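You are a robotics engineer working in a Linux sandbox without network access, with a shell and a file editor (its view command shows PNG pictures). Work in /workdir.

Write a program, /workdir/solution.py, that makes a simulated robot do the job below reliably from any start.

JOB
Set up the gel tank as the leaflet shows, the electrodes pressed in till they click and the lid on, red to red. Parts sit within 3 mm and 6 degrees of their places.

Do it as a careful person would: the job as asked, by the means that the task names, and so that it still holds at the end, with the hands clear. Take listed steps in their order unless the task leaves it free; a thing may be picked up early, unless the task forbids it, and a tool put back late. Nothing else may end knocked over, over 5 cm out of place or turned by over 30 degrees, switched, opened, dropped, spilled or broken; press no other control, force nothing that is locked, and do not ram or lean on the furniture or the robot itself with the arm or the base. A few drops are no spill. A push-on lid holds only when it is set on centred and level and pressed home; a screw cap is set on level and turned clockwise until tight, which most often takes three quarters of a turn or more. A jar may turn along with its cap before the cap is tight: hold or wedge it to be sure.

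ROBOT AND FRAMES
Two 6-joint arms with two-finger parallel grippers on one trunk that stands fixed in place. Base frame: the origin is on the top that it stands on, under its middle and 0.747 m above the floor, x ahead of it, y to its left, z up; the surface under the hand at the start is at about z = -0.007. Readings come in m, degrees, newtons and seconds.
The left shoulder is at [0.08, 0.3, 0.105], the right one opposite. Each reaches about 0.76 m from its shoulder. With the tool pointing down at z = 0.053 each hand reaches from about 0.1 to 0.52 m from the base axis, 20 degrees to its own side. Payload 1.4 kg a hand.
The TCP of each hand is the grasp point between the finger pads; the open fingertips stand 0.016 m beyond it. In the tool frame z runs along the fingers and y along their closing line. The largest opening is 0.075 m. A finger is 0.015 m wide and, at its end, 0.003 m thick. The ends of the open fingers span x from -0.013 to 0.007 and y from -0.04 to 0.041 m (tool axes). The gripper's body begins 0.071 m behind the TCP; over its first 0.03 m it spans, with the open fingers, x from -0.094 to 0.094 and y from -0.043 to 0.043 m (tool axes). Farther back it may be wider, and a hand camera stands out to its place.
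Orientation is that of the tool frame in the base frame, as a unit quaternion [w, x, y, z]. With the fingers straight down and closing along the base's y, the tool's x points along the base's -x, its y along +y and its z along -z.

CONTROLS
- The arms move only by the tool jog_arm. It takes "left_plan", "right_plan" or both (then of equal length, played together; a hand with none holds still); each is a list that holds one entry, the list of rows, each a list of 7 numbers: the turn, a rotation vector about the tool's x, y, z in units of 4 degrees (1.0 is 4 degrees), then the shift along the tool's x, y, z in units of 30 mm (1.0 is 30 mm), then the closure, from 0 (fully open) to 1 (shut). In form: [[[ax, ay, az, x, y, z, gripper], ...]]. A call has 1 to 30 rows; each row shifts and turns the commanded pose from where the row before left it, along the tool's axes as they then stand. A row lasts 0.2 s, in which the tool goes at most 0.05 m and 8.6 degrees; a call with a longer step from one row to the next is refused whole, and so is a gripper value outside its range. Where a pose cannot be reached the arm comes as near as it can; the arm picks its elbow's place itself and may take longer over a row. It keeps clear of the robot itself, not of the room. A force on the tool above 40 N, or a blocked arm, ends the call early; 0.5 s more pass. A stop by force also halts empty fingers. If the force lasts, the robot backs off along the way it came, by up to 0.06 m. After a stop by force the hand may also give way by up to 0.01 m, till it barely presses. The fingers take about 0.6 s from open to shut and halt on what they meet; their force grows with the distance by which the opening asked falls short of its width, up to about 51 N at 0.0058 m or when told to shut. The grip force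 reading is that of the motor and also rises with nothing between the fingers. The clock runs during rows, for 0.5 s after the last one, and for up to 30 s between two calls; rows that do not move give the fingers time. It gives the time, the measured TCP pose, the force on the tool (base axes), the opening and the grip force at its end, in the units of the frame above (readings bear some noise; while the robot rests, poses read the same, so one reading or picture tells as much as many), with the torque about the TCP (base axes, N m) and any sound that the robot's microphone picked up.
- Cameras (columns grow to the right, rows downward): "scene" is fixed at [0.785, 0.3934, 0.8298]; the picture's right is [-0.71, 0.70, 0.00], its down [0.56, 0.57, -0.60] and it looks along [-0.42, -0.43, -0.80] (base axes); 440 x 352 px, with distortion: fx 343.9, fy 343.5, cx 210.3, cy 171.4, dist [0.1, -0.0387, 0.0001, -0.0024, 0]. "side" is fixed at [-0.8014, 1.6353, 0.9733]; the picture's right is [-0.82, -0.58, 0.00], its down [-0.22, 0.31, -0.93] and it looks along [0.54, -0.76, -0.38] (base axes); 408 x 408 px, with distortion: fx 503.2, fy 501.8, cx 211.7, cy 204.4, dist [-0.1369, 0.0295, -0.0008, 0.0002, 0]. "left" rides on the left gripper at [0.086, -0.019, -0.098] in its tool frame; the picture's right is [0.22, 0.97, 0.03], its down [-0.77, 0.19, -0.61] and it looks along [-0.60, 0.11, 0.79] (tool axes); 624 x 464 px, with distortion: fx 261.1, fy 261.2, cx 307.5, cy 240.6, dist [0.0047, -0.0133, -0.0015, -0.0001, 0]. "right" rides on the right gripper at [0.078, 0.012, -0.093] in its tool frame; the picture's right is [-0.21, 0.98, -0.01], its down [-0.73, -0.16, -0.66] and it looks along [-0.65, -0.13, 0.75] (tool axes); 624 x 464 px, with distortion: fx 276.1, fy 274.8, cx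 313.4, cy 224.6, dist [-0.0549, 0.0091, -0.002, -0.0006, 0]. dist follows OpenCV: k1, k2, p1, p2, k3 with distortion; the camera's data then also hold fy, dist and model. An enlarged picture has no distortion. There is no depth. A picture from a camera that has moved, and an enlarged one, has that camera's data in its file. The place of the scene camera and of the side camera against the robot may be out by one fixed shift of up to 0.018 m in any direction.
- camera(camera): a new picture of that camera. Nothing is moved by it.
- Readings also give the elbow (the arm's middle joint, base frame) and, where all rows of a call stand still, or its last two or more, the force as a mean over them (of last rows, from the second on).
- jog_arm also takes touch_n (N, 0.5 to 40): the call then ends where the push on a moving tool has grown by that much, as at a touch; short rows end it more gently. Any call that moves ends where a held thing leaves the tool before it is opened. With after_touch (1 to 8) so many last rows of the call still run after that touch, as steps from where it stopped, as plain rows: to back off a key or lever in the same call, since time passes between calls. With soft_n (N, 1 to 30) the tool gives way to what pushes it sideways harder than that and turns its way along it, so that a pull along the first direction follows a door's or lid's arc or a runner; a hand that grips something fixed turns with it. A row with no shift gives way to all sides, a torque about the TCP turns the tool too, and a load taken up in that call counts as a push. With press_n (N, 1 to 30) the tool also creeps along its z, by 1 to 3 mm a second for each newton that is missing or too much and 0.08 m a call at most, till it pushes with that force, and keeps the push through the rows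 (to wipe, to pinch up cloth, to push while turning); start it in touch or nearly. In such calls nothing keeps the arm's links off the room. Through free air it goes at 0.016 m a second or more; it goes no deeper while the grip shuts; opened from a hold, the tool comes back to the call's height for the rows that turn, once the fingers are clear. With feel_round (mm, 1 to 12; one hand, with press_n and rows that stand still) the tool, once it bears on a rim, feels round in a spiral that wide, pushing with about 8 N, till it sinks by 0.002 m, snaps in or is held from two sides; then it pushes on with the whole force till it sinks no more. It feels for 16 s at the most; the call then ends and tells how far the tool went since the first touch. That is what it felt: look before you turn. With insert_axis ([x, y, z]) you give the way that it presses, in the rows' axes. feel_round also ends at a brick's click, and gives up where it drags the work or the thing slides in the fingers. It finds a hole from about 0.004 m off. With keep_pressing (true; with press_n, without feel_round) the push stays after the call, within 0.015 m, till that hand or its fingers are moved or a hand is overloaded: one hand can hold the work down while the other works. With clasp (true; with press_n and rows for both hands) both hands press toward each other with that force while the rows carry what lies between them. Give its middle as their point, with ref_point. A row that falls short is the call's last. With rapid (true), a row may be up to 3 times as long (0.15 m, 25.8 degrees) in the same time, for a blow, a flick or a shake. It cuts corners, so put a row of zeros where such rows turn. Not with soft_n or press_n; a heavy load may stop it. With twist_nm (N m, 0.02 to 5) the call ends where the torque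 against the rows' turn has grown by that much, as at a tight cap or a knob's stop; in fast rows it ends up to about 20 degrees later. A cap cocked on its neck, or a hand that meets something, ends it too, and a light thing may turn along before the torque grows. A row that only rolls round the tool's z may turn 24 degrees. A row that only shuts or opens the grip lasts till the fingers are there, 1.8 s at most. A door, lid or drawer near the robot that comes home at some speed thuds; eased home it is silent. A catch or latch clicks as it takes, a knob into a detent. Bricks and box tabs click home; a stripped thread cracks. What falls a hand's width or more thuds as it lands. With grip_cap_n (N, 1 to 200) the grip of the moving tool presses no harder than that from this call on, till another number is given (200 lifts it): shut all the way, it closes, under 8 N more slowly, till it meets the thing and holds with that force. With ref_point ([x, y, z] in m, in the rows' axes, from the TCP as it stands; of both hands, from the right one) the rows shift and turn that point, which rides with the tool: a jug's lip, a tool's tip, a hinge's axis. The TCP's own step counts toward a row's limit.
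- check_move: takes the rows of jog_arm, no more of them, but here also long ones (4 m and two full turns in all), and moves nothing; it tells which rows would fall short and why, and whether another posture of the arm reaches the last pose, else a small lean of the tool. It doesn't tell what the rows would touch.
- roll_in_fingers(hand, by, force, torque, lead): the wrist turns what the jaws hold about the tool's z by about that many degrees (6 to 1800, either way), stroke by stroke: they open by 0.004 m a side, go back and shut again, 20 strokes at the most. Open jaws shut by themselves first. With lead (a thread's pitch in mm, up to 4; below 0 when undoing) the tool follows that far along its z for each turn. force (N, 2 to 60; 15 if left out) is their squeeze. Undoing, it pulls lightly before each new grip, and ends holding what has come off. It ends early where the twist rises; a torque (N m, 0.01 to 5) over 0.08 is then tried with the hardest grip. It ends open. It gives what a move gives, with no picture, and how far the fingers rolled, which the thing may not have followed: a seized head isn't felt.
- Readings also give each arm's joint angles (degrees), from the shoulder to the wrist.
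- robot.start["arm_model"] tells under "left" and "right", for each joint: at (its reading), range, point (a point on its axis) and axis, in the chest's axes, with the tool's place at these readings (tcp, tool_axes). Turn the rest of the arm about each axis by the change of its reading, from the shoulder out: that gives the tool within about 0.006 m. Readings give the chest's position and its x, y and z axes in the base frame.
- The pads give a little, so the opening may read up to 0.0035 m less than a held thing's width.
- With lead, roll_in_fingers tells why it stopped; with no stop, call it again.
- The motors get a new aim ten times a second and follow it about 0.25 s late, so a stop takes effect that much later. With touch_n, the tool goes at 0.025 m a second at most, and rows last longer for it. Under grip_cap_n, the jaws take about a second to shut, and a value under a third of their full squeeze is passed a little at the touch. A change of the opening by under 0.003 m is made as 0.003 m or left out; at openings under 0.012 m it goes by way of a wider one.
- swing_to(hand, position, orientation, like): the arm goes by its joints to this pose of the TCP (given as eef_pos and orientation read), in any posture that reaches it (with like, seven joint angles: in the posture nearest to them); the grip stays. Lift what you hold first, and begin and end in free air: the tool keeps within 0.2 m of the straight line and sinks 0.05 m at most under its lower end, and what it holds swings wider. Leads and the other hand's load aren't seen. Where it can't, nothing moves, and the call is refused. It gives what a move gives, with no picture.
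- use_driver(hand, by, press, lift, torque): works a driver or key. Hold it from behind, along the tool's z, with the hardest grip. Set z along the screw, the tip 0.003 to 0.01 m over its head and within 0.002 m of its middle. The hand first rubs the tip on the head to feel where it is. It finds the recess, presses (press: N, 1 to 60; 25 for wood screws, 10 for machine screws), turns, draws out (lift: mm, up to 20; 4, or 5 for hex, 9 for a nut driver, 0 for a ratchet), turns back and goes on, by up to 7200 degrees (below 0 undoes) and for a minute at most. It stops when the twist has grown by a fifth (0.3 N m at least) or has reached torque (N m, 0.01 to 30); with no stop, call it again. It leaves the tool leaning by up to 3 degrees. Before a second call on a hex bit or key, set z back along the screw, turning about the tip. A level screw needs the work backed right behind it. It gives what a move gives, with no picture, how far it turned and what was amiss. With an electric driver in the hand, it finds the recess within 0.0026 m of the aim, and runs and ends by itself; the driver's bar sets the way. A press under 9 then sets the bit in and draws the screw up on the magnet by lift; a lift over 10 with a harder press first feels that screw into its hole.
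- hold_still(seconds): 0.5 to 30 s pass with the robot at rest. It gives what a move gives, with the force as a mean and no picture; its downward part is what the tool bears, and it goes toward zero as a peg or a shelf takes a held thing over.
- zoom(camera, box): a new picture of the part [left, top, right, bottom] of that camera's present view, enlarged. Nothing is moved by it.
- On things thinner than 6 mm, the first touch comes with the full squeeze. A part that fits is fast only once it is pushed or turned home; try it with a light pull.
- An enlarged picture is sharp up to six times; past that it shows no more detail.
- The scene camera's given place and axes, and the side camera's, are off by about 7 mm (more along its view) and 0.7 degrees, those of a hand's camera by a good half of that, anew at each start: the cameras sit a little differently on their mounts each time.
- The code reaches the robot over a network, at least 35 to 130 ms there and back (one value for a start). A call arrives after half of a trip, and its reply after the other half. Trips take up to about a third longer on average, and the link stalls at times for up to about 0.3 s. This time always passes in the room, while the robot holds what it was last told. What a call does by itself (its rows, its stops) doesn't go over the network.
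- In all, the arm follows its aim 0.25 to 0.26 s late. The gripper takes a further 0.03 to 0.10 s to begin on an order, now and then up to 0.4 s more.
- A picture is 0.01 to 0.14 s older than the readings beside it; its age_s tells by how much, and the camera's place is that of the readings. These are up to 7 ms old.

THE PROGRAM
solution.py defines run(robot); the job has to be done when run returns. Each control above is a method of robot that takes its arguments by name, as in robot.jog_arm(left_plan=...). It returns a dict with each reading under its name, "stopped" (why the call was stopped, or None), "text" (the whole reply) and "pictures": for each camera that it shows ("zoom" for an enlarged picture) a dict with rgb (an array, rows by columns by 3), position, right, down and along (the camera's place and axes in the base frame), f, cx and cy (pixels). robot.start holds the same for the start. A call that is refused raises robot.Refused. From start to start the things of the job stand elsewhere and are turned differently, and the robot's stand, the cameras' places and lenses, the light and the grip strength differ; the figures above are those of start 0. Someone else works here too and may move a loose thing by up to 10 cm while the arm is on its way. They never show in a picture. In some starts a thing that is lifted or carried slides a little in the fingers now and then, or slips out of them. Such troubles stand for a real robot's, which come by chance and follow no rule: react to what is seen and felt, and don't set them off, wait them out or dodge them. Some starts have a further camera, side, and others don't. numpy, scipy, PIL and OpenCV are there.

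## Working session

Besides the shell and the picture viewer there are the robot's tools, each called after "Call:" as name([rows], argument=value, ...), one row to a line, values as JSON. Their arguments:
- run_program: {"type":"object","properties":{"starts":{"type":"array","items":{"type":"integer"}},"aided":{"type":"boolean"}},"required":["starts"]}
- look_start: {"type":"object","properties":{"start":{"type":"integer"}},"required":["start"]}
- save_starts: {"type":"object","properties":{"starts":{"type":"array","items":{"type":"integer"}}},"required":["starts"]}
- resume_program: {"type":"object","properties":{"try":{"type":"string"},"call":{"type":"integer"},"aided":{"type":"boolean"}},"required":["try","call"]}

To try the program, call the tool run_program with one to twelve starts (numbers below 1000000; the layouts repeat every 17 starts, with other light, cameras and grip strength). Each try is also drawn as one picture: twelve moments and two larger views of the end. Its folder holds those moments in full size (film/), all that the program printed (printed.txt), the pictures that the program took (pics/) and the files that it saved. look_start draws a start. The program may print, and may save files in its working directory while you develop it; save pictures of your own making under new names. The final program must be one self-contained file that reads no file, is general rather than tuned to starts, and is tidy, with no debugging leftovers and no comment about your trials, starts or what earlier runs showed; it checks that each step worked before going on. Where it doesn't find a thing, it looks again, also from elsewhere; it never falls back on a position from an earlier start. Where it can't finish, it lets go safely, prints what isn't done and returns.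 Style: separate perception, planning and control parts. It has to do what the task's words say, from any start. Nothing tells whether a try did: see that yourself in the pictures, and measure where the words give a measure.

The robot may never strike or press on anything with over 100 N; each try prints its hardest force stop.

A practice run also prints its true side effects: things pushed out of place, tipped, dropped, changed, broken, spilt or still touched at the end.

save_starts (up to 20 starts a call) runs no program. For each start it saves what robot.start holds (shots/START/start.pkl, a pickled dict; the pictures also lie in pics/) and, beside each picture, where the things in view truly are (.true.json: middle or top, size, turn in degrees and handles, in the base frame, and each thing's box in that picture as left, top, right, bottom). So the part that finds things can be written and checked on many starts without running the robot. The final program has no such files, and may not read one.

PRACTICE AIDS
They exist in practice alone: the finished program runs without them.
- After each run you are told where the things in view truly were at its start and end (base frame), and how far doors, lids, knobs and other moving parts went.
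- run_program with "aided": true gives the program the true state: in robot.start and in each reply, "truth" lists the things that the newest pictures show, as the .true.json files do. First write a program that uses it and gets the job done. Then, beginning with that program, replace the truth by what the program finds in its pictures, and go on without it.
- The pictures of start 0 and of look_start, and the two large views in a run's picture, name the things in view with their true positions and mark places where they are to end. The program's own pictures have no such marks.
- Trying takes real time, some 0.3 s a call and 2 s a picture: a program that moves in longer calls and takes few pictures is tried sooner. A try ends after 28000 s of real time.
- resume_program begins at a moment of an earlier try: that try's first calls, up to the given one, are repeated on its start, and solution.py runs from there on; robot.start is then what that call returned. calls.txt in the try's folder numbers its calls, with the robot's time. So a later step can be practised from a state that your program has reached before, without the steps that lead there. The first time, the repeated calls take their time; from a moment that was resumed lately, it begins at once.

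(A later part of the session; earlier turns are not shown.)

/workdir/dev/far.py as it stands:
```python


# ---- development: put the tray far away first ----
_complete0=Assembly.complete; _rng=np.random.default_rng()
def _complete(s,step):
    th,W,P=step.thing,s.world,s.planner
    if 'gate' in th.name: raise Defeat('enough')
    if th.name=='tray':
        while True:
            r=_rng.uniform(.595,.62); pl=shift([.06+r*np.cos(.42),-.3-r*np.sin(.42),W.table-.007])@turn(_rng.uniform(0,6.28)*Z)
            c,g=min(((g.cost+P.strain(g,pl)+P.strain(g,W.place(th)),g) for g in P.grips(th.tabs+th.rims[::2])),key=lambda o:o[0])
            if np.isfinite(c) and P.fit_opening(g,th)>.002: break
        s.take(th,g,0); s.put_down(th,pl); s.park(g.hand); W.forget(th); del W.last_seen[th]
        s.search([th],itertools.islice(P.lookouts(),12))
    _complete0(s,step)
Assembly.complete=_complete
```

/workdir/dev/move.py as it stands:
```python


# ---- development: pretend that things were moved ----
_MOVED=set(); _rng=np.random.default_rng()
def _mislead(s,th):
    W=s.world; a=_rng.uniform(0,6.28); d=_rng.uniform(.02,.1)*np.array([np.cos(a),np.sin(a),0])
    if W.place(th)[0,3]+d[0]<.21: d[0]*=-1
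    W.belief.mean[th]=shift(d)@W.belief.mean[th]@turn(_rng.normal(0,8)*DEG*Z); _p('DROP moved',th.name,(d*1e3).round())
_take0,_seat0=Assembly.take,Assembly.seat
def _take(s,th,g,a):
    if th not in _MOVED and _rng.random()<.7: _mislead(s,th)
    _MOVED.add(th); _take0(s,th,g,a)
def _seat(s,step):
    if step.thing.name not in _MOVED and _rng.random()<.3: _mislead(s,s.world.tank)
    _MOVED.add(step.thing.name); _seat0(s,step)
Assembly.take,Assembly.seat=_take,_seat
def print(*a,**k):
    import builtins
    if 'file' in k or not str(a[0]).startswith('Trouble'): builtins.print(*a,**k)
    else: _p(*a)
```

Call:
run_program(starts=[1701,2722,3403,4424,5105,6126,7147,8168,9189,10210,11231,12252])

```text
start 1701: the program ran to its end; ended at 394 s after 353 calls; force stops 0; side effects: none; picture: runs/034_start1701/film.png
truly, at the start (base frame, m): gel tray middle [0.359, -0.267, 0.02], turned 92.0 degrees; casting gate middle [0.36, -0.456, 0.021], turned -67.0 degrees; casting gate middle [0.33, -0.516, 0.021], turned 80.0 degrees; blue gel comb middle [0.219, -0.439, 0.022], turned -94.0 degrees; green gel comb middle [0.205, -0.39, 0.018], turned 75.0 degrees; orange gel comb middle [0.224, -0.353, 0.022], turned 86.0 degrees; gel tank lid middle [0.366, 0.053, 0.026], turned -94.0 degrees; black electrode middle [0.253, 0.067, 0.034], turned -94.0 degrees; red electrode middle [0.257, 0.021, 0.034], turned 84.0 degrees; teal lab t-shirt middle [0.327, 0.337, 0.037], its own corners (two of the hem, then the upper outer ends) [[0.375, 0.432, -0.007], [0.355, 0.402, -0.007], [0.293, 0.437, 0.022], [0.307, 0.434, -0.005]], the middle of its top edge [0.302, 0.28, 0.07], 13% lying open; gel tank leaflet middle [0.584, 0.093, 0.124], turned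 -100.0 degrees; vacuum manifold kit board middle [0.486, 0.052, -0.182], turned -94.0 degrees; manifold base middle [0.552, 0.039, -0.152], turned -94.0 degrees
truly, at the end (base frame, m): gel tray middle [0.242, -0.177, 0.043], turned -94.0 degrees; casting gate middle [0.24, -0.232, 0.044], turned -94.0 degrees; casting gate middle [0.246, -0.122, 0.044], turned 86.0 degrees; blue gel comb middle [0.245, -0.148, 0.047], turned -94.0 degrees; green gel comb middle [0.243, -0.177, 0.047], turned 86.0 degrees; orange gel comb middle [0.242, -0.205, 0.047], turned 86.0 degrees; gel tank lid middle [0.243, -0.177, 0.066], turned -94.0 degrees; black electrode middle [0.249, -0.09, 0.045], turned -94.0 degrees; red electrode middle [0.237, -0.264, 0.045], turned 86.0 degrees; teal lab t-shirt middle [0.327, 0.337, 0.037], its own corners (two of the hem, then the upper outer ends) [[0.375, 0.431, -0.007], [0.355, 0.402, -0.007], [0.294, 0.436, 0.021], [0.307, 0.434, -0.004]], the middle of its top edge [0.301, 0.278, 0.068], 13% lying open; gel tank middle [0.243, -0.177, 0.023], turned -94.0 degrees; gel tank kit board middle [0.295, -0.181, 0.007], turned -94.0 degrees; gel tank leaflet middle [0.584, 0.093, 0.124], turned -100.0 degrees
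calls 354 cpu 43

start 2722: the program ran to its end; ended at 464 s after 424 calls; force stops 0; side effects: none; picture: runs/034_start2722/film.png
truly, at the start (base frame, m): gel tray middle [0.427, -0.318, 0.02], turned -170.0 degrees; casting gate middle [0.373, -0.47, 0.021], turned 89.0 degrees; casting gate middle [0.384, -0.51, 0.021], turned 62.0 degrees; blue gel comb middle [0.249, -0.453, 0.022], turned -91.0 degrees; green gel comb middle [0.251, -0.367, 0.022], turned 89.0 degrees; orange gel comb middle [0.265, -0.385, 0.018], turned 89.0 degrees; gel tank lid middle [0.38, 0.031, 0.025], turned 97.0 degrees; black electrode middle [0.261, 0.054, 0.033], turned -91.0 degrees; red electrode middle [0.259, -0.008, 0.033], turned 89.0 degrees; teal lab t-shirt middle [0.322, 0.327, 0.037], its own corners (two of the hem, then the upper outer ends) [[0.366, 0.424, -0.007], [0.348, 0.393, -0.007], [0.285, 0.425, 0.022], [0.298, 0.424, -0.005]], the middle of its top edge [0.3, 0.269, 0.07], 13% lying open; gel tank leaflet middle [0.579, 0.097, 0.124], turned -94.0 degrees; yellow tube case middle [0.246, -0.638, -0.184], turned -96.0 degrees; small gel pack middle [0.123, -0.648, -0.185]; orange tube case middle [0.38, -0.665, -0.184], turned -90.0 degrees; teal sample box inner wall middle [0.106, -0.445, -0.192], turned to 0.0 degrees (shut 90.0, open 0.0)
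truly, at the end (base frame, m): gel tray middle [0.262, -0.19, 0.043], turned -91.0 degrees; casting gate middle [0.263, -0.135, 0.044], turned 89.0 degrees; casting gate middle [0.261, -0.245, 0.044], turned 89.0 degrees; blue gel comb middle [0.262, -0.162, 0.046], turned -91.0 degrees; green gel comb middle [0.262, -0.19, 0.046], turned 89.0 degrees; orange gel comb middle [0.261, -0.219, 0.046], turned 89.0 degrees; gel tank lid middle [0.261, -0.19, 0.065], turned -91.0 degrees; black electrode middle [0.264, -0.103, 0.045], turned -91.0 degrees; red electrode middle [0.26, -0.277, 0.045], turned 89.0 degrees; teal lab t-shirt middle [0.322, 0.327, 0.037], its own corners (two of the hem, then the upper outer ends) [[0.366, 0.424, -0.007], [0.348, 0.393, -0.008], [0.285, 0.425, 0.021], [0.298, 0.423, -0.005]], the middle of its top edge [0.299, 0.269, 0.07], 13% lying open; gel tank middle [0.262, -0.19, 0.023], turned -91.0 degrees; gel tank kit board middle [0.314, -0.191, 0.006], turned -91.0 degrees; gel tank leaflet middle [0.579, 0.097, 0.124], turned -94.0 degrees
truly, parts that move: teal sample box inner wall turns from 90 (shut) to 0 (open) degrees: 0 at the start, 0 to 0 on the way, 0 at the end
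calls 425 cpu 48

start 3403: the program ran to its end; ended at 601 s after 510 calls; force stops 0; side effects: none; picture: runs/034_start3403/film.png
truly, at the start (base frame, m): gel tray middle [0.561, -0.551, 0.014], turned 154.0 degrees; casting gate middle [0.422, -0.433, 0.023], turned 63.0 degrees; casting gate middle [0.434, -0.481, 0.023], turned 95.0 degrees; blue gel comb middle [0.3, -0.435, 0.024], turned -85.0 degrees; green gel comb middle [0.296, -0.355, 0.02], turned 95.0 degrees; orange gel comb middle [0.278, -0.381, 0.02], turned -93.0 degrees; gel tank lid middle [0.388, 0.091, 0.027], turned 95.0 degrees; black electrode middle [0.258, 0.092, 0.036], turned -85.0 degrees; red electrode middle [0.263, 0.028, 0.036], turned 95.0 degrees; teal lab t-shirt middle [0.295, 0.36, 0.038], its own corners (two of the hem, then the upper outer ends) [[0.329, 0.461, -0.006], [0.313, 0.428, -0.007], [0.247, 0.454, 0.023], [0.261, 0.453, -0.004]], the middle of its top edge [0.278, 0.3, 0.071], 12% lying open; gel tank leaflet middle [0.576, 0.185, 0.125], turned -89.0 degrees; orange tube case middle [0.406, -0.619, -0.182], turned 46.0 degrees; manifold base middle [0.56, 0.098, -0.152], turned -85.0 degrees; vacuum manifold kit board middle [0.495, 0.102, -0.182], turned -85.0 degrees
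truly, at the end (base frame, m): gel tray middle [0.285, -0.161, 0.046], turned -86.0 degrees; casting gate middle [0.29, -0.218, 0.047], turned 95.0 degrees; casting gate middle [0.28, -0.104, 0.047], turned 95.0 degrees; blue gel comb middle [0.284, -0.132, 0.05], turned -86.0 degrees; green gel comb middle [0.286, -0.161, 0.05], turned 94.0 degrees; orange gel comb middle [0.289, -0.191, 0.05], turned -86.0 degrees; gel tank lid middle [0.285, -0.162, 0.069], turned -86.0 degrees; black electrode middle [0.278, -0.07, 0.048], turned -85.0 degrees; red electrode middle [0.292, -0.251, 0.048], turned 94.0 degrees; teal lab t-shirt middle [0.295, 0.36, 0.038], its own corners (two of the hem, then the upper outer ends) [[0.329, 0.461, -0.006], [0.313, 0.428, -0.007], [0.248, 0.454, 0.022], [0.261, 0.453, -0.004]], the middle of its top edge [0.278, 0.301, 0.071], 12% lying open; gel tank middle [0.285, -0.161, 0.025], turned -85.0 degrees; gel tank kit board middle [0.34, -0.157, 0.008], turned -85.0 degrees; gel tank leaflet middle [0.576, 0.185, 0.125], turned -89.0 degrees
Trouble with the second gate: stopped in row 5 (right hand): the held thing left the tool; the commanded pose is now the measured one.
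calls 511 cpu 60

start 4424: the program ran to its end; ended at 529 s after 423 calls; force stops 0; side effects: none; picture: runs/034_start4424/film.png
truly, at the start (base frame, m): gel tray middle [0.476, -0.252, 0.023], turned -55.0 degrees; casting gate middle [0.375, -0.391, 0.026], turned -120.0 degrees; casting gate middle [0.399, -0.43, 0.026], turned 83.0 degrees; blue gel comb middle [0.268, -0.385, 0.027], turned -91.0 degrees; green gel comb middle [0.26, -0.314, 0.023], turned 99.0 degrees; orange gel comb middle [0.269, -0.341, 0.027], turned 89.0 degrees; gel tank lid middle [0.429, 0.107, 0.03], turned 104.0 degrees; black electrode middle [0.28, 0.137, 0.038], turned -91.0 degrees; red electrode middle [0.288, 0.084, 0.038], turned 101.0 degrees; teal lab t-shirt middle [0.343, 0.402, 0.04], its own corners (two of the hem, then the upper outer ends) [[0.387, 0.499, -0.003], [0.369, 0.469, -0.003], [0.306, 0.501, 0.026], [0.319, 0.499, -0.001]], the middle of its top edge [0.32, 0.343, 0.073], 13% lying open; gel tank kit board middle [0.335, -0.116, 0.011], turned -91.0 degrees; gel tank middle [0.281, -0.115, 0.028], turned -91.0 degrees; gel tank leaflet middle [0.632, 0.155, 0.128], turned -92.0 degrees; teal sample box right back ear middle [0.344, -0.488, -0.188], turned to 0.0 degrees (shut 90.0, open 0.0); teal sample box right side middle [0.26, -0.486, -0.188], turned to 0.0 degrees (shut 90.0, open 0.0); orange tube case middle [0.411, -0.561, -0.18], turned -119.0 degrees
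truly, at the end (base frame, m): gel tray middle [0.281, -0.115, 0.048], turned 88.0 degrees; casting gate middle [0.28, -0.171, 0.049], turned -92.0 degrees; casting gate middle [0.282, -0.058, 0.049], turned 89.0 degrees; blue gel comb middle [0.283, -0.085, 0.052], turned -91.0 degrees; green gel comb middle [0.282, -0.115, 0.052], turned 89.0 degrees; orange gel comb middle [0.281, -0.145, 0.052], turned 89.0 degrees; gel tank lid middle [0.281, -0.114, 0.071], turned -91.0 degrees; black electrode middle [0.283, -0.025, 0.051], turned -91.0 degrees; red electrode middle [0.279, -0.204, 0.051], turned 89.0 degrees; teal lab t-shirt middle [0.343, 0.402, 0.041], its own corners (two of the hem, then the upper outer ends) [[0.387, 0.499, -0.003], [0.369, 0.469, -0.004], [0.306, 0.5, 0.026], [0.32, 0.499, -0.001]], the middle of its top edge [0.32, 0.344, 0.073], 13% lying open; gel tank middle [0.281, -0.114, 0.028], turned -91.0 degrees; gel tank kit board middle [0.335, -0.116, 0.011], turned -91.0 degrees; gel tank leaflet middle [0.632, 0.155, 0.128], turned -92.0 degrees
truly, parts that move: teal sample box right back ear turns from 90 (shut) to 0 (open) degrees: 0 at the start, 0 to 0 on the way, 0 at the end; teal sample box right side turns from 90 (shut) to 0 (open) degrees: 0 at the start, 0 to 0 on the way, 0 at the end; teal sample box right front ear turns from 90 (shut) to 0 (open) degrees: -0 at the start, -0 to -0 on the way, -0 at the end
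calls 424 cpu 47

start 5105: the program ran to its end; ended at 417 s after 384 calls; force stops 0; side effects: none; picture: runs/034_start5105/film.png
truly, at the start (base frame, m): gel tray middle [0.499, -0.221, 0.025], turned -94.0 degrees; casting gate middle [0.44, -0.423, 0.029], turned -47.0 degrees; casting gate middle [0.443, -0.474, 0.029], turned 96.0 degrees; blue gel comb middle [0.315, -0.433, 0.03], turned -84.0 degrees; green gel comb middle [0.307, -0.348, 0.03], turned 96.0 degrees; orange gel comb middle [0.303, -0.38, 0.026], turned 95.0 degrees; gel tank lid middle [0.428, 0.028, 0.033], turned 103.0 degrees; black electrode middle [0.266, 0.066, 0.041], turned -84.0 degrees; red electrode middle [0.276, 0.014, 0.041], turned 109.0 degrees; teal lab t-shirt middle [0.294, 0.348, 0.045], its own corners (two of the hem, then the upper outer ends) [[0.326, 0.449, 0.001], [0.311, 0.416, 0.001], [0.245, 0.44, 0.03], [0.259, 0.44, 0.003]], the middle of its top edge [0.278, 0.287, 0.078], 12% lying open; gel tank kit board middle [0.348, -0.168, 0.014], turned -84.0 degrees; gel tank middle [0.296, -0.173, 0.031], turned -84.0 degrees; gel tank leaflet middle [0.603, 0.158, 0.132], turned -84.0 degrees; orange tube case middle [0.469, -0.59, -0.176], turned -136.0 degrees
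truly, at the end (base frame, m): gel tray middle [0.296, -0.173, 0.05], turned 95.0 degrees; casting gate middle [0.291, -0.12, 0.051], turned -84.0 degrees; casting gate middle [0.302, -0.227, 0.051], turned 95.0 degrees; blue gel comb middle [0.294, -0.145, 0.054], turned -85.0 degrees; green gel comb middle [0.297, -0.174, 0.054], turned 95.0 degrees; orange gel comb middle [0.3, -0.202, 0.054], turned 95.0 degrees; gel tank lid middle [0.296, -0.174, 0.073], turned -84.0 degrees; black electrode middle [0.288, -0.088, 0.053], turned -84.0 degrees; red electrode middle [0.305, -0.259, 0.053], turned 95.0 degrees; teal lab t-shirt middle [0.294, 0.348, 0.045], its own corners (two of the hem, then the upper outer ends) [[0.326, 0.449, 0.001], [0.311, 0.416, 0.001], [0.245, 0.44, 0.03], [0.259, 0.44, 0.003]], the middle of its top edge [0.278, 0.287, 0.078], 12% lying open; gel tank middle [0.296, -0.173, 0.031], turned -84.0 degrees; gel tank kit board middle [0.348, -0.168, 0.014], turned -84.0 degrees; gel tank leaflet middle [0.603, 0.158, 0.132], turned -84.0 degrees
calls 385 cpu 44

start 6126: the program ran to its end; ended at 486 s after 422 calls; force stops 0; side effects: none; picture: runs/034_start6126/film.png
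truly, at the start (base frame, m): gel tray middle [0.518, -0.3, 0.015], turned 177.0 degrees; casting gate middle [0.406, -0.434, 0.024], turned 95.0 degrees; casting gate middle [0.403, -0.492, 0.024], turned 59.0 degrees; blue gel comb middle [0.275, -0.442, 0.025], turned -88.0 degrees; green gel comb middle [0.271, -0.367, 0.021], turned 91.0 degrees; orange gel comb middle [0.273, -0.398, 0.025], turned 92.0 degrees; gel tank lid middle [0.4, 0.067, 0.029], turned 98.0 degrees; black electrode middle [0.256, 0.074, 0.037], turned -88.0 degrees; red electrode middle [0.263, 0.027, 0.037], turned 96.0 degrees; teal lab t-shirt middle [0.303, 0.346, 0.04], its own corners (two of the hem, then the upper outer ends) [[0.341, 0.445, -0.004], [0.324, 0.413, -0.004], [0.259, 0.442, 0.025], [0.273, 0.441, -0.002]], the middle of its top edge [0.283, 0.286, 0.072], 12% lying open; gel tank leaflet middle [0.601, 0.156, 0.127], turned -91.0 degrees; small gel pack middle [0.165, -0.654, -0.182]; teal sample box wall top middle [0.158, -0.436, -0.189], turned to -0.0 degrees (shut 90.0, open 0.0); teal sample box inner wall middle [0.132, -0.437, -0.189], turned to 0.0 degrees (shut 90.0, open 0.0); teal sample box front wall middle [0.184, -0.435, -0.189], turned to -0.0 degrees (shut 90.0, open 0.0); yellow tube case middle [0.277, -0.65, -0.181], turned -118.0 degrees
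truly, at the end (base frame, m): gel tray middle [0.272, -0.174, 0.047], turned -88.0 degrees; casting gate middle [0.269, -0.118, 0.048], turned 92.0 degrees; casting gate middle [0.274, -0.23, 0.048], turned 92.0 degrees; blue gel comb middle [0.271, -0.145, 0.05], turned -88.0 degrees; green gel comb middle [0.272, -0.175, 0.05], turned 92.0 degrees; orange gel comb middle [0.273, -0.204, 0.05], turned 92.0 degrees; gel tank lid middle [0.272, -0.175, 0.069], turned -88.0 degrees; black electrode middle [0.268, -0.085, 0.049], turned -88.0 degrees; red electrode middle [0.275, -0.262, 0.049], turned 92.0 degrees; teal lab t-shirt middle [0.303, 0.346, 0.04], its own corners (two of the hem, then the upper outer ends) [[0.341, 0.445, -0.004], [0.324, 0.413, -0.005], [0.259, 0.442, 0.025], [0.273, 0.441, -0.002]], the middle of its top edge [0.283, 0.287, 0.073], 12% lying open; gel tank middle [0.272, -0.174, 0.026], turned -88.0 degrees; gel tank kit board middle [0.325, -0.172, 0.01], turned -88.0 degrees; gel tank leaflet middle [0.601, 0.156, 0.127], turned -91.0 degrees
truly, parts that move: teal sample box wall top turns from 90 (shut) to 0 (open) degrees: -0 at the start, -0 to -0 on the way, -0 at the end; teal sample box inner wall turns from 90 (shut) to 0 (open) degrees: 0 at the start, 0 to 0 on the way, 0 at the end; teal sample box front wall turns from 90 (shut) to 0 (open) degrees: -0 at the start, -0 to -0 on the way, -0 at the end; teal sample box left front ear turns from 90 (shut) to 0 (open) degrees: -0 at the start, -0 to -0 on the way, -0 at the end
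calls 423 cpu 48

start 7147: the program ran to its end; ended at 584 s after 483 calls; force stops 0; side effects: none; picture: runs/034_start7147/film.png
truly, at the start (base frame, m): gel tray middle [0.47, -0.299, 0.023], turned 50.0 degrees; casting gate middle [0.416, -0.374, 0.024], turned 111.0 degrees; casting gate middle [0.406, -0.421, 0.024], turned 99.0 degrees; blue gel comb middle [0.282, -0.392, 0.025], turned -88.0 degrees; green gel comb middle [0.279, -0.304, 0.025], turned 92.0 degrees; orange gel comb middle [0.281, -0.348, 0.025], turned 92.0 degrees; gel tank lid middle [0.371, 0.119, 0.029], turned 96.0 degrees; black electrode middle [0.263, 0.122, 0.037], turned -88.0 degrees; red electrode middle [0.266, 0.059, 0.037], turned 92.0 degrees; teal lab t-shirt middle [0.31, 0.395, 0.04], its own corners (two of the hem, then the upper outer ends) [[0.348, 0.494, -0.004], [0.331, 0.462, -0.004], [0.266, 0.491, 0.025], [0.28, 0.49, -0.002]], the middle of its top edge [0.29, 0.336, 0.073], 12% lying open; gel tank leaflet middle [0.602, 0.215, 0.127], turned -84.0 degrees; gel tank kit board middle [0.333, -0.123, 0.01], turned -88.0 degrees; gel tank middle [0.279, -0.125, 0.026], turned -88.0 degrees
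truly, at the end (base frame, m): gel tray middle [0.28, -0.125, 0.047], turned 92.0 degrees; casting gate middle [0.282, -0.181, 0.048], turned 92.0 degrees; casting gate middle [0.277, -0.069, 0.048], turned 92.0 degrees; blue gel comb middle [0.279, -0.097, 0.05], turned -88.0 degrees; green gel comb middle [0.279, -0.126, 0.05], turned 92.0 degrees; orange gel comb middle [0.281, -0.154, 0.05], turned 92.0 degrees; gel tank lid middle [0.28, -0.126, 0.069], turned -88.0 degrees; black electrode middle [0.276, -0.037, 0.049], turned -87.0 degrees; red electrode middle [0.283, -0.213, 0.049], turned 92.0 degrees; teal lab t-shirt middle [0.31, 0.394, 0.039], its own corners (two of the hem, then the upper outer ends) [[0.348, 0.494, -0.004], [0.331, 0.462, -0.004], [0.267, 0.49, 0.024], [0.28, 0.489, -0.002]], the middle of its top edge [0.29, 0.332, 0.07], 13% lying open; gel tank middle [0.279, -0.125, 0.026], turned -88.0 degrees; gel tank kit board middle [0.333, -0.123, 0.01], turned -88.0 degrees; gel tank leaflet middle [0.602, 0.215, 0.127], turned -84.0 degrees
Trouble with the first gate: stopped in row 6 (right hand): the held thing left the tool; the commanded pose is now the measured one.
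calls 484 cpu 59

start 8168: the program ran to its end; ended at 494 s after 428 calls; force stops 0; side effects: none; picture: runs/034_start8168/film.png
truly, at the start (base frame, m): gel tray middle [0.493, -0.267, 0.021], turned -23.0 degrees; casting gate middle [0.449, -0.393, 0.022], turned -56.0 degrees; casting gate middle [0.461, -0.435, 0.022], turned 98.0 degrees; blue gel comb middle [0.315, -0.395, 0.023], turned -84.0 degrees; green gel comb middle [0.31, -0.343, 0.021], turned 82.0 degrees; orange gel comb middle [0.306, -0.309, 0.023], turned 96.0 degrees; gel tank lid middle [0.374, 0.113, 0.027], turned 98.0 degrees; black electrode middle [0.261, 0.111, 0.035], turned -84.0 degrees; red electrode middle [0.267, 0.049, 0.035], turned 96.0 degrees; teal lab t-shirt middle [0.287, 0.389, 0.038], its own corners (two of the hem, then the upper outer ends) [[0.318, 0.491, -0.006], [0.304, 0.458, -0.006], [0.237, 0.481, 0.023], [0.251, 0.482, -0.003]], the middle of its top edge [0.272, 0.329, 0.071], 12% lying open; gel tank kit board middle [0.346, -0.126, 0.008], turned -84.0 degrees; gel tank middle [0.294, -0.132, 0.024], turned -84.0 degrees; gel tank leaflet middle [0.601, 0.173, 0.125], turned -83.0 degrees; green binding column middle [0.57, -0.164, -0.147], turned -84.0 degrees; teal sample box lid flap middle [0.544, -0.364, -0.191], turned to 0.0 degrees (shut 90.0, open 0.0); manifold base middle [0.56, 0.135, -0.151], turned -84.0 degrees
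truly, at the end (base frame, m): gel tray middle [0.294, -0.132, 0.044], turned 96.0 degrees; casting gate middle [0.3, -0.187, 0.045], turned -84.0 degrees; casting gate middle [0.288, -0.077, 0.045], turned 96.0 degrees; blue gel comb middle [0.291, -0.104, 0.048], turned -84.0 degrees; green gel comb middle [0.295, -0.132, 0.048], turned 96.0 degrees; orange gel comb middle [0.298, -0.161, 0.048], turned 96.0 degrees; gel tank lid middle [0.293, -0.133, 0.067], turned -84.0 degrees; black electrode middle [0.284, -0.045, 0.047], turned 96.0 degrees; red electrode middle [0.303, -0.218, 0.047], turned 96.0 degrees; teal lab t-shirt middle [0.287, 0.389, 0.038], its own corners (two of the hem, then the upper outer ends) [[0.318, 0.491, -0.006], [0.304, 0.458, -0.006], [0.237, 0.481, 0.023], [0.251, 0.482, -0.003]], the middle of its top edge [0.272, 0.329, 0.071], 12% lying open; gel tank middle [0.294, -0.132, 0.024], turned -84.0 degrees; gel tank kit board middle [0.346, -0.126, 0.008], turned -84.0 degrees; gel tank leaflet middle [0.601, 0.173, 0.125], turned -83.0 degrees
truly, parts that move: teal sample box lid flap turns from 90 (shut) to 0 (open) degrees: 0 at the start, 0 to 0 on the way, 0 at the end
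calls 429 cpu 46

start 9189: the program ran to its end; ended at 537 s after 439 calls; force stops 0; side effects: none; picture: runs/034_start9189/film.png
truly, at the start (base frame, m): gel tray middle [0.496, -0.214, 0.018], turned -59.0 degrees; casting gate middle [0.394, -0.399, 0.022], turned 81.0 degrees; casting gate middle [0.426, -0.438, 0.022], turned -79.0 degrees; blue gel comb middle [0.285, -0.413, 0.023], turned -85.0 degrees; green gel comb middle [0.285, -0.336, 0.019], turned 80.0 degrees; orange gel comb middle [0.263, -0.379, 0.019], turned 104.0 degrees; gel tank lid middle [0.359, 0.083, 0.026], turned 86.0 degrees; black electrode middle [0.243, 0.085, 0.034], turned -85.0 degrees; red electrode middle [0.243, 0.047, 0.034], turned 97.0 degrees; teal lab t-shirt middle [0.275, 0.366, 0.038], its own corners (two of the hem, then the upper outer ends) [[0.308, 0.467, -0.005], [0.293, 0.435, -0.005], [0.227, 0.46, 0.024], [0.241, 0.46, -0.003]], the middle of its top edge [0.257, 0.303, 0.069], 13% lying open; gel tank leaflet middle [0.562, 0.173, 0.126], turned -77.0 degrees; gel tank kit board middle [0.321, -0.15, 0.008], turned -85.0 degrees; gel tank middle [0.27, -0.154, 0.024], turned -85.0 degrees
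truly, at the end (base frame, m): gel tray middle [0.27, -0.155, 0.044], turned 95.0 degrees; casting gate middle [0.274, -0.208, 0.045], turned 95.0 degrees; casting gate middle [0.265, -0.101, 0.045], turned -85.0 degrees; blue gel comb middle [0.269, -0.127, 0.048], turned -85.0 degrees; green gel comb middle [0.269, -0.155, 0.048], turned 95.0 degrees; orange gel comb middle [0.272, -0.183, 0.048], turned 95.0 degrees; gel tank lid middle [0.27, -0.155, 0.066], turned -86.0 degrees; black electrode middle [0.263, -0.069, 0.046], turned 95.0 degrees; red electrode middle [0.277, -0.24, 0.046], turned 95.0 degrees; teal lab t-shirt middle [0.275, 0.366, 0.038], its own corners (two of the hem, then the upper outer ends) [[0.308, 0.467, -0.005], [0.293, 0.435, -0.005], [0.227, 0.46, 0.024], [0.241, 0.46, -0.003]], the middle of its top edge [0.257, 0.303, 0.069], 13% lying open; gel tank middle [0.27, -0.154, 0.024], turned -85.0 degrees; gel tank kit board middle [0.321, -0.15, 0.008], turned -85.0 degrees; gel tank leaflet middle [0.562, 0.173, 0.126], turned -77.0 degrees
Trouble with the tray: the tray isn't where it was.
calls 440 cpu 53

start 10210: the program ran to its end; ended at 469 s after 411 calls; force stops 0; side effects: none; picture: runs/034_start10210/film.png
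truly, at the start (base frame, m): gel tray middle [0.425, -0.218, 0.027], turned 70.0 degrees; casting gate middle [0.391, -0.401, 0.028], turned 104.0 degrees; casting gate middle [0.377, -0.432, 0.028], turned 94.0 degrees; blue gel comb middle [0.259, -0.407, 0.029], turned -87.0 degrees; green gel comb middle [0.254, -0.324, 0.029], turned 93.0 degrees; orange gel comb middle [0.246, -0.354, 0.026], turned -100.0 degrees; gel tank lid middle [0.353, 0.078, 0.033], turned 93.0 degrees; black electrode middle [0.232, 0.083, 0.04], turned -87.0 degrees; red electrode middle [0.235, 0.023, 0.04], turned 93.0 degrees; teal lab t-shirt middle [0.27, 0.368, 0.045], its own corners (two of the hem, then the upper outer ends) [[0.306, 0.468, 0.001], [0.29, 0.436, 0.001], [0.225, 0.463, 0.03], [0.239, 0.462, 0.004]], the middle of its top edge [0.251, 0.307, 0.077], 13% lying open; gel tank leaflet middle [0.539, 0.166, 0.132], turned -81.0 degrees; gel tank kit board middle [0.302, -0.15, 0.015], turned -87.0 degrees; gel tank middle [0.251, -0.152, 0.03], turned -87.0 degrees
truly, at the end (base frame, m): gel tray middle [0.252, -0.152, 0.05], turned 93.0 degrees; casting gate middle [0.255, -0.205, 0.051], turned 93.0 degrees; casting gate middle [0.249, -0.1, 0.051], turned 93.0 degrees; blue gel comb middle [0.25, -0.125, 0.053], turned -87.0 degrees; green gel comb middle [0.252, -0.152, 0.053], turned 93.0 degrees; orange gel comb middle [0.253, -0.18, 0.053], turned -87.0 degrees; gel tank lid middle [0.251, -0.153, 0.071], turned -87.0 degrees; black electrode middle [0.246, -0.068, 0.052], turned 93.0 degrees; red electrode middle [0.256, -0.237, 0.052], turned 93.0 degrees; teal lab t-shirt middle [0.27, 0.368, 0.045], its own corners (two of the hem, then the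 upper outer ends) [[0.306, 0.468, 0.001], [0.29, 0.436, 0.001], [0.225, 0.463, 0.03], [0.239, 0.462, 0.004]], the middle of its top edge [0.251, 0.307, 0.077], 13% lying open; gel tank middle [0.251, -0.152, 0.03], turned -87.0 degrees; gel tank kit board middle [0.302, -0.15, 0.015], turned -87.0 degrees; gel tank leaflet middle [0.539, 0.166, 0.132], turned -81.0 degrees
calls 412 cpu 45

start 11231: the program ran to its end; ended at 509 s after 415 calls; force stops 0; side effects: none; picture: runs/034_start11231/film.png
truly, at the start (base frame, m): gel tray middle [0.388, -0.391, 0.019], turned -77.0 degrees; casting gate middle [0.314, -0.488, 0.02], turned 68.0 degrees; casting gate middle [0.321, -0.533, 0.02], turned 84.0 degrees; blue gel comb middle [0.195, -0.474, 0.021], turned -97.0 degrees; green gel comb middle [0.203, -0.4, 0.017], turned 79.0 degrees; orange gel comb middle [0.195, -0.425, 0.017], turned 75.0 degrees; gel tank lid middle [0.365, 0.007, 0.024], turned 86.0 degrees; black electrode middle [0.256, 0.028, 0.032], turned -97.0 degrees; red electrode middle [0.255, -0.031, 0.032], turned 78.0 degrees; teal lab t-shirt middle [0.344, 0.295, 0.035], its own corners (two of the hem, then the upper outer ends) [[0.397, 0.387, -0.008], [0.375, 0.358, -0.008], [0.316, 0.396, 0.021], [0.329, 0.393, -0.006]], the middle of its top edge [0.315, 0.238, 0.068], 13% lying open; gel tank leaflet middle [0.586, 0.064, 0.123], turned -98.0 degrees; gel tank middle [0.233, -0.214, 0.022], turned -97.0 degrees; vacuum manifold kit board middle [0.488, 0.002, -0.184], turned -97.0 degrees; gel tank kit board middle [0.286, -0.221, 0.006], turned -97.0 degrees; manifold base middle [0.552, -0.014, -0.153], turned -97.0 degrees
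truly, at the end (base frame, m): gel tray middle [0.233, -0.215, 0.042], turned 83.0 degrees; casting gate middle [0.239, -0.16, 0.043], turned 83.0 degrees; casting gate middle [0.227, -0.269, 0.043], turned 83.0 degrees; blue gel comb middle [0.238, -0.186, 0.046], turned -97.0 degrees; green gel comb middle [0.233, -0.215, 0.046], turned 83.0 degrees; orange gel comb middle [0.231, -0.243, 0.046], turned 83.0 degrees; gel tank lid middle [0.233, -0.215, 0.064], turned -97.0 degrees; black electrode middle [0.244, -0.128, 0.044], turned -97.0 degrees; red electrode middle [0.223, -0.301, 0.044], turned 83.0 degrees; teal lab t-shirt middle [0.343, 0.294, 0.036], its own corners (two of the hem, then the upper outer ends) [[0.397, 0.387, -0.008], [0.375, 0.358, -0.008], [0.316, 0.396, 0.021], [0.329, 0.393, -0.006]], the middle of its top edge [0.314, 0.235, 0.066], 13% lying open; gel tank middle [0.233, -0.214, 0.022], turned -97.0 degrees; gel tank kit board middle [0.286, -0.221, 0.006], turned -97.0 degrees; gel tank leaflet middle [0.586, 0.064, 0.123], turned -98.0 degrees
calls 416 cpu 42

start 12252: the program ran to its end; ended at 541 s after 434 calls; force stops 0; side effects: none; picture: runs/034_start12252/film.png
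truly, at the start (base frame, m): gel tray middle [0.395, -0.274, 0.021], turned -88.0 degrees; casting gate middle [0.396, -0.501, 0.022], turned 110.0 degrees; casting gate middle [0.421, -0.536, 0.022], turned 86.0 degrees; blue gel comb middle [0.278, -0.485, 0.023], turned -85.0 degrees; green gel comb middle [0.271, -0.397, 0.023], turned 95.0 degrees; orange gel comb middle [0.282, -0.421, 0.02], turned 99.0 degrees; gel tank lid middle [0.365, 0.029, 0.027], turned 95.0 degrees; black electrode middle [0.237, 0.03, 0.035], turned -85.0 degrees; red electrode middle [0.242, -0.033, 0.035], turned 95.0 degrees; teal lab t-shirt middle [0.273, 0.303, 0.037], its own corners (two of the hem, then the upper outer ends) [[0.307, 0.404, -0.006], [0.291, 0.372, -0.006], [0.225, 0.397, 0.023], [0.239, 0.397, -0.004]], the middle of its top edge [0.254, 0.238, 0.066], 13% lying open; gel tank leaflet middle [0.566, 0.102, 0.125], turned -84.0 degrees; luer adapter middle [0.364, 0.343, -0.167], turned -85.0 degrees; luer adapter middle [0.417, 0.348, -0.167], turned -85.0 degrees; port stopper middle [0.475, 0.352, -0.168], turned -85.0 degrees; gel tank middle [0.264, -0.217, 0.024], turned -85.0 degrees; gel tank kit board middle [0.317, -0.213, 0.008], turned -85.0 degrees
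truly, at the end (base frame, m): gel tray middle [0.264, -0.217, 0.045], turned 94.0 degrees; casting gate middle [0.259, -0.161, 0.046], turned 95.0 degrees; casting gate middle [0.268, -0.272, 0.046], turned 94.0 degrees; blue gel comb middle [0.262, -0.188, 0.049], turned -86.0 degrees; green gel comb middle [0.264, -0.218, 0.049], turned 94.0 degrees; orange gel comb middle [0.267, -0.247, 0.049], turned 94.0 degrees; gel tank lid middle [0.264, -0.217, 0.068], turned -86.0 degrees; black electrode middle [0.257, -0.129, 0.047], turned -86.0 degrees; red electrode middle [0.271, -0.305, 0.047], turned 95.0 degrees; teal lab t-shirt middle [0.273, 0.303, 0.037], its own corners (two of the hem, then the upper outer ends) [[0.307, 0.404, -0.006], [0.291, 0.372, -0.006], [0.225, 0.397, 0.023], [0.239, 0.397, -0.004]], the middle of its top edge [0.254, 0.238, 0.066], 13% lying open; gel tank middle [0.264, -0.217, 0.024], turned -85.0 degrees; gel tank kit board middle [0.317, -0.213, 0.008], turned -85.0 degrees; gel tank leaflet middle [0.566, 0.102, 0.125], turned -84.0 degrees; luer adapter middle [0.364, 0.343, -0.167], turned -85.0 degrees; luer adapter middle [0.417, 0.348, -0.167], turned -85.0 degrees
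calls 435 cpu 45
```

```bash
cd /workdir && cat build.sh && ./build.sh final && wc solution.py && python -c "import ast;ast.parse(open('solution.py').read())" && ls src && grep -n -i -E "open\(|pickle|np\.load|imwrite|savez|trace|logger|truth|start [0-9]|debug" solution.py | head -30
```

```text
#!/bin/sh
# ./build.sh [final | drop P]
cd /workdir; cat src/*.py > solution.py
[ "$1" = final ] || cat dev/trace.py >> solution.py
[ "$1" = drop ] && { echo "_P_DROP=$2"; cat dev/drop.py; } >> solution.py
[ "$1" = move ] && cat dev/move.py >> solution.py
[ "$1" = far ] && cat dev/far.py >> solution.py
[ "$1" = final ] || cat dev/logger.py >> solution.py
python3 -m py_compile solution.py
  2204  12975 110627 solution.py
a_geometry.py
b_kit.py
c_vision.py
d_world.py
e_leaflet.py
f_planning.py
g_control.py
```

```bash
cd /workdir && cat src/*.py | diff - solution.py && echo same && sed -n 1,60p solution.py && tail -60 solution.py
```

```text
same
"""Sets up the gel tank as its leaflet shows: electrodes, tray, gates, combs and lid.

Perception fits solid models of the kit to the hand cameras' pictures and keeps one belief about
where the parts are and how the arms' readings err. Planning picks an arm, a grip and a way for
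each part. Control carries that out, looks at the result and tries again where it has to. A part
that has fallen over is picked up as it lies and righted by passing it from hand to hand.

Poses are 4 x 4 matrices. Units are metres and radians, but the models are drawn in millimetres.
"""
import itertools
from collections import Counter
from contextlib import suppress
from dataclasses import dataclass
from functools import cached_property, lru_cache, partial

import cv2
import numpy as np
from numpy.linalg import inv, norm
from scipy.linalg import block_diag
from scipy.spatial import ConvexHull, cKDTree
from scipy.spatial.transform import Rotation

# ==================================================================================================
# Geometry
# ==================================================================================================

MM = 1e-3
DEG = np.pi / 180
X, Y, Z = np.eye(3)
BOTH = (-1, 1)
SIDES = ("left", "right")


def rot(vector):
    return cv2.Rodrigues(np.asarray(vector, float))[0]


def about(axis, angles):
    """The rotations about one axis by each of some angles."""
    cross, angles = np.cross(np.eye(3), axis), np.asarray(angles)[..., None, None]
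    return np.eye(3) + np.sin(angles) * cross + (1 - np.cos(angles)) * (cross @ cross)


def rotvec(rotation):
    return Rotation.from_matrix(rotation).as_rotvec()


def pose(rotation=np.eye(3), position=(0, 0, 0)):
    """A pose, or a stack of them for a stack of rotations."""
    matrix = np.zeros((*np.shape(rotation)[:-2], 4, 4))
    matrix[..., :3, :3], matrix[..., :3, 3], matrix[..., 3, 3] = rotation, position, 1
    return matrix


def shift(vector):
    return pose(position=vector)


def turn(vector):
    return pose(rot(vector))
                self.shove(thing, attempt)
                raise Setback("it can't be gripped as it lies")
            self.take(thing, grip, attempt)
            afresh = False
        grip = self.present_grip(thing)
        if grip.tab not in thing.tabs:
            self.pass_on(step, attempt)
        elif afresh or np.isinf(planner.best_seat(step, grip, 0)[0]):
            self.put_down(thing, planner.stopover(step, grip))
        else:
            self.seat(step)

    def complete(self, step):
        """Goes on with a part till it is in its seat."""
        thing, setbacks = step.thing, 0
        for attempt in range(self.TRIES):
            try:
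                self.advance(step, attempt, afresh=setbacks % 4 == 3)
                setbacks = 0
            except Setback as setback:
                print(f"Trouble with the {thing.name}: {setback}.")
                setbacks += 1
                self.recover(thing)
            if thing.seated:
                return
        raise Defeat(f"the {thing.name} could not be seated")

    def recover(self, thing):
        """After a setback, finds out whether the part is still in the fingers."""
        if thing.holder:
            with suppress(Setback):
                self.arms[thing.holder].relax()
                self.check_hold(thing)

    def withdraw(self, step):
        """Sets down what a hand still holds, and takes both hands clear."""
        for _, hand in itertools.product(range(3), self.arms):
            with suppress(Setback, self.robot.Refused):
                if self.world.load(hand):
                    self.put_down(step.thing, self.planner.stopover(step, self.present_grip(step.thing)))
            with suppress(Setback, self.robot.Refused):
                self.park(hand)

    def run(self):
        things, step = self.world.things, None
        try:
            self.rise()
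            self.search(things.values(), itertools.islice(self.planner.lookouts(), 12))
            self.find(self.world.tank)
            self.world.fix_board()
            for step in assembly_steps(things, self.read_leaflet()):
                self.complete(step)
        except (Defeat, Setback, self.robot.Refused) as reason:
            missing = [thing.name for thing in self.world.loose() if thing.tabs]
            print(f"Not done, because {reason}. Not in place: {', '.join(missing)}.")
        self.withdraw(step)


def run(robot):
    Assembly(robot).run()
```

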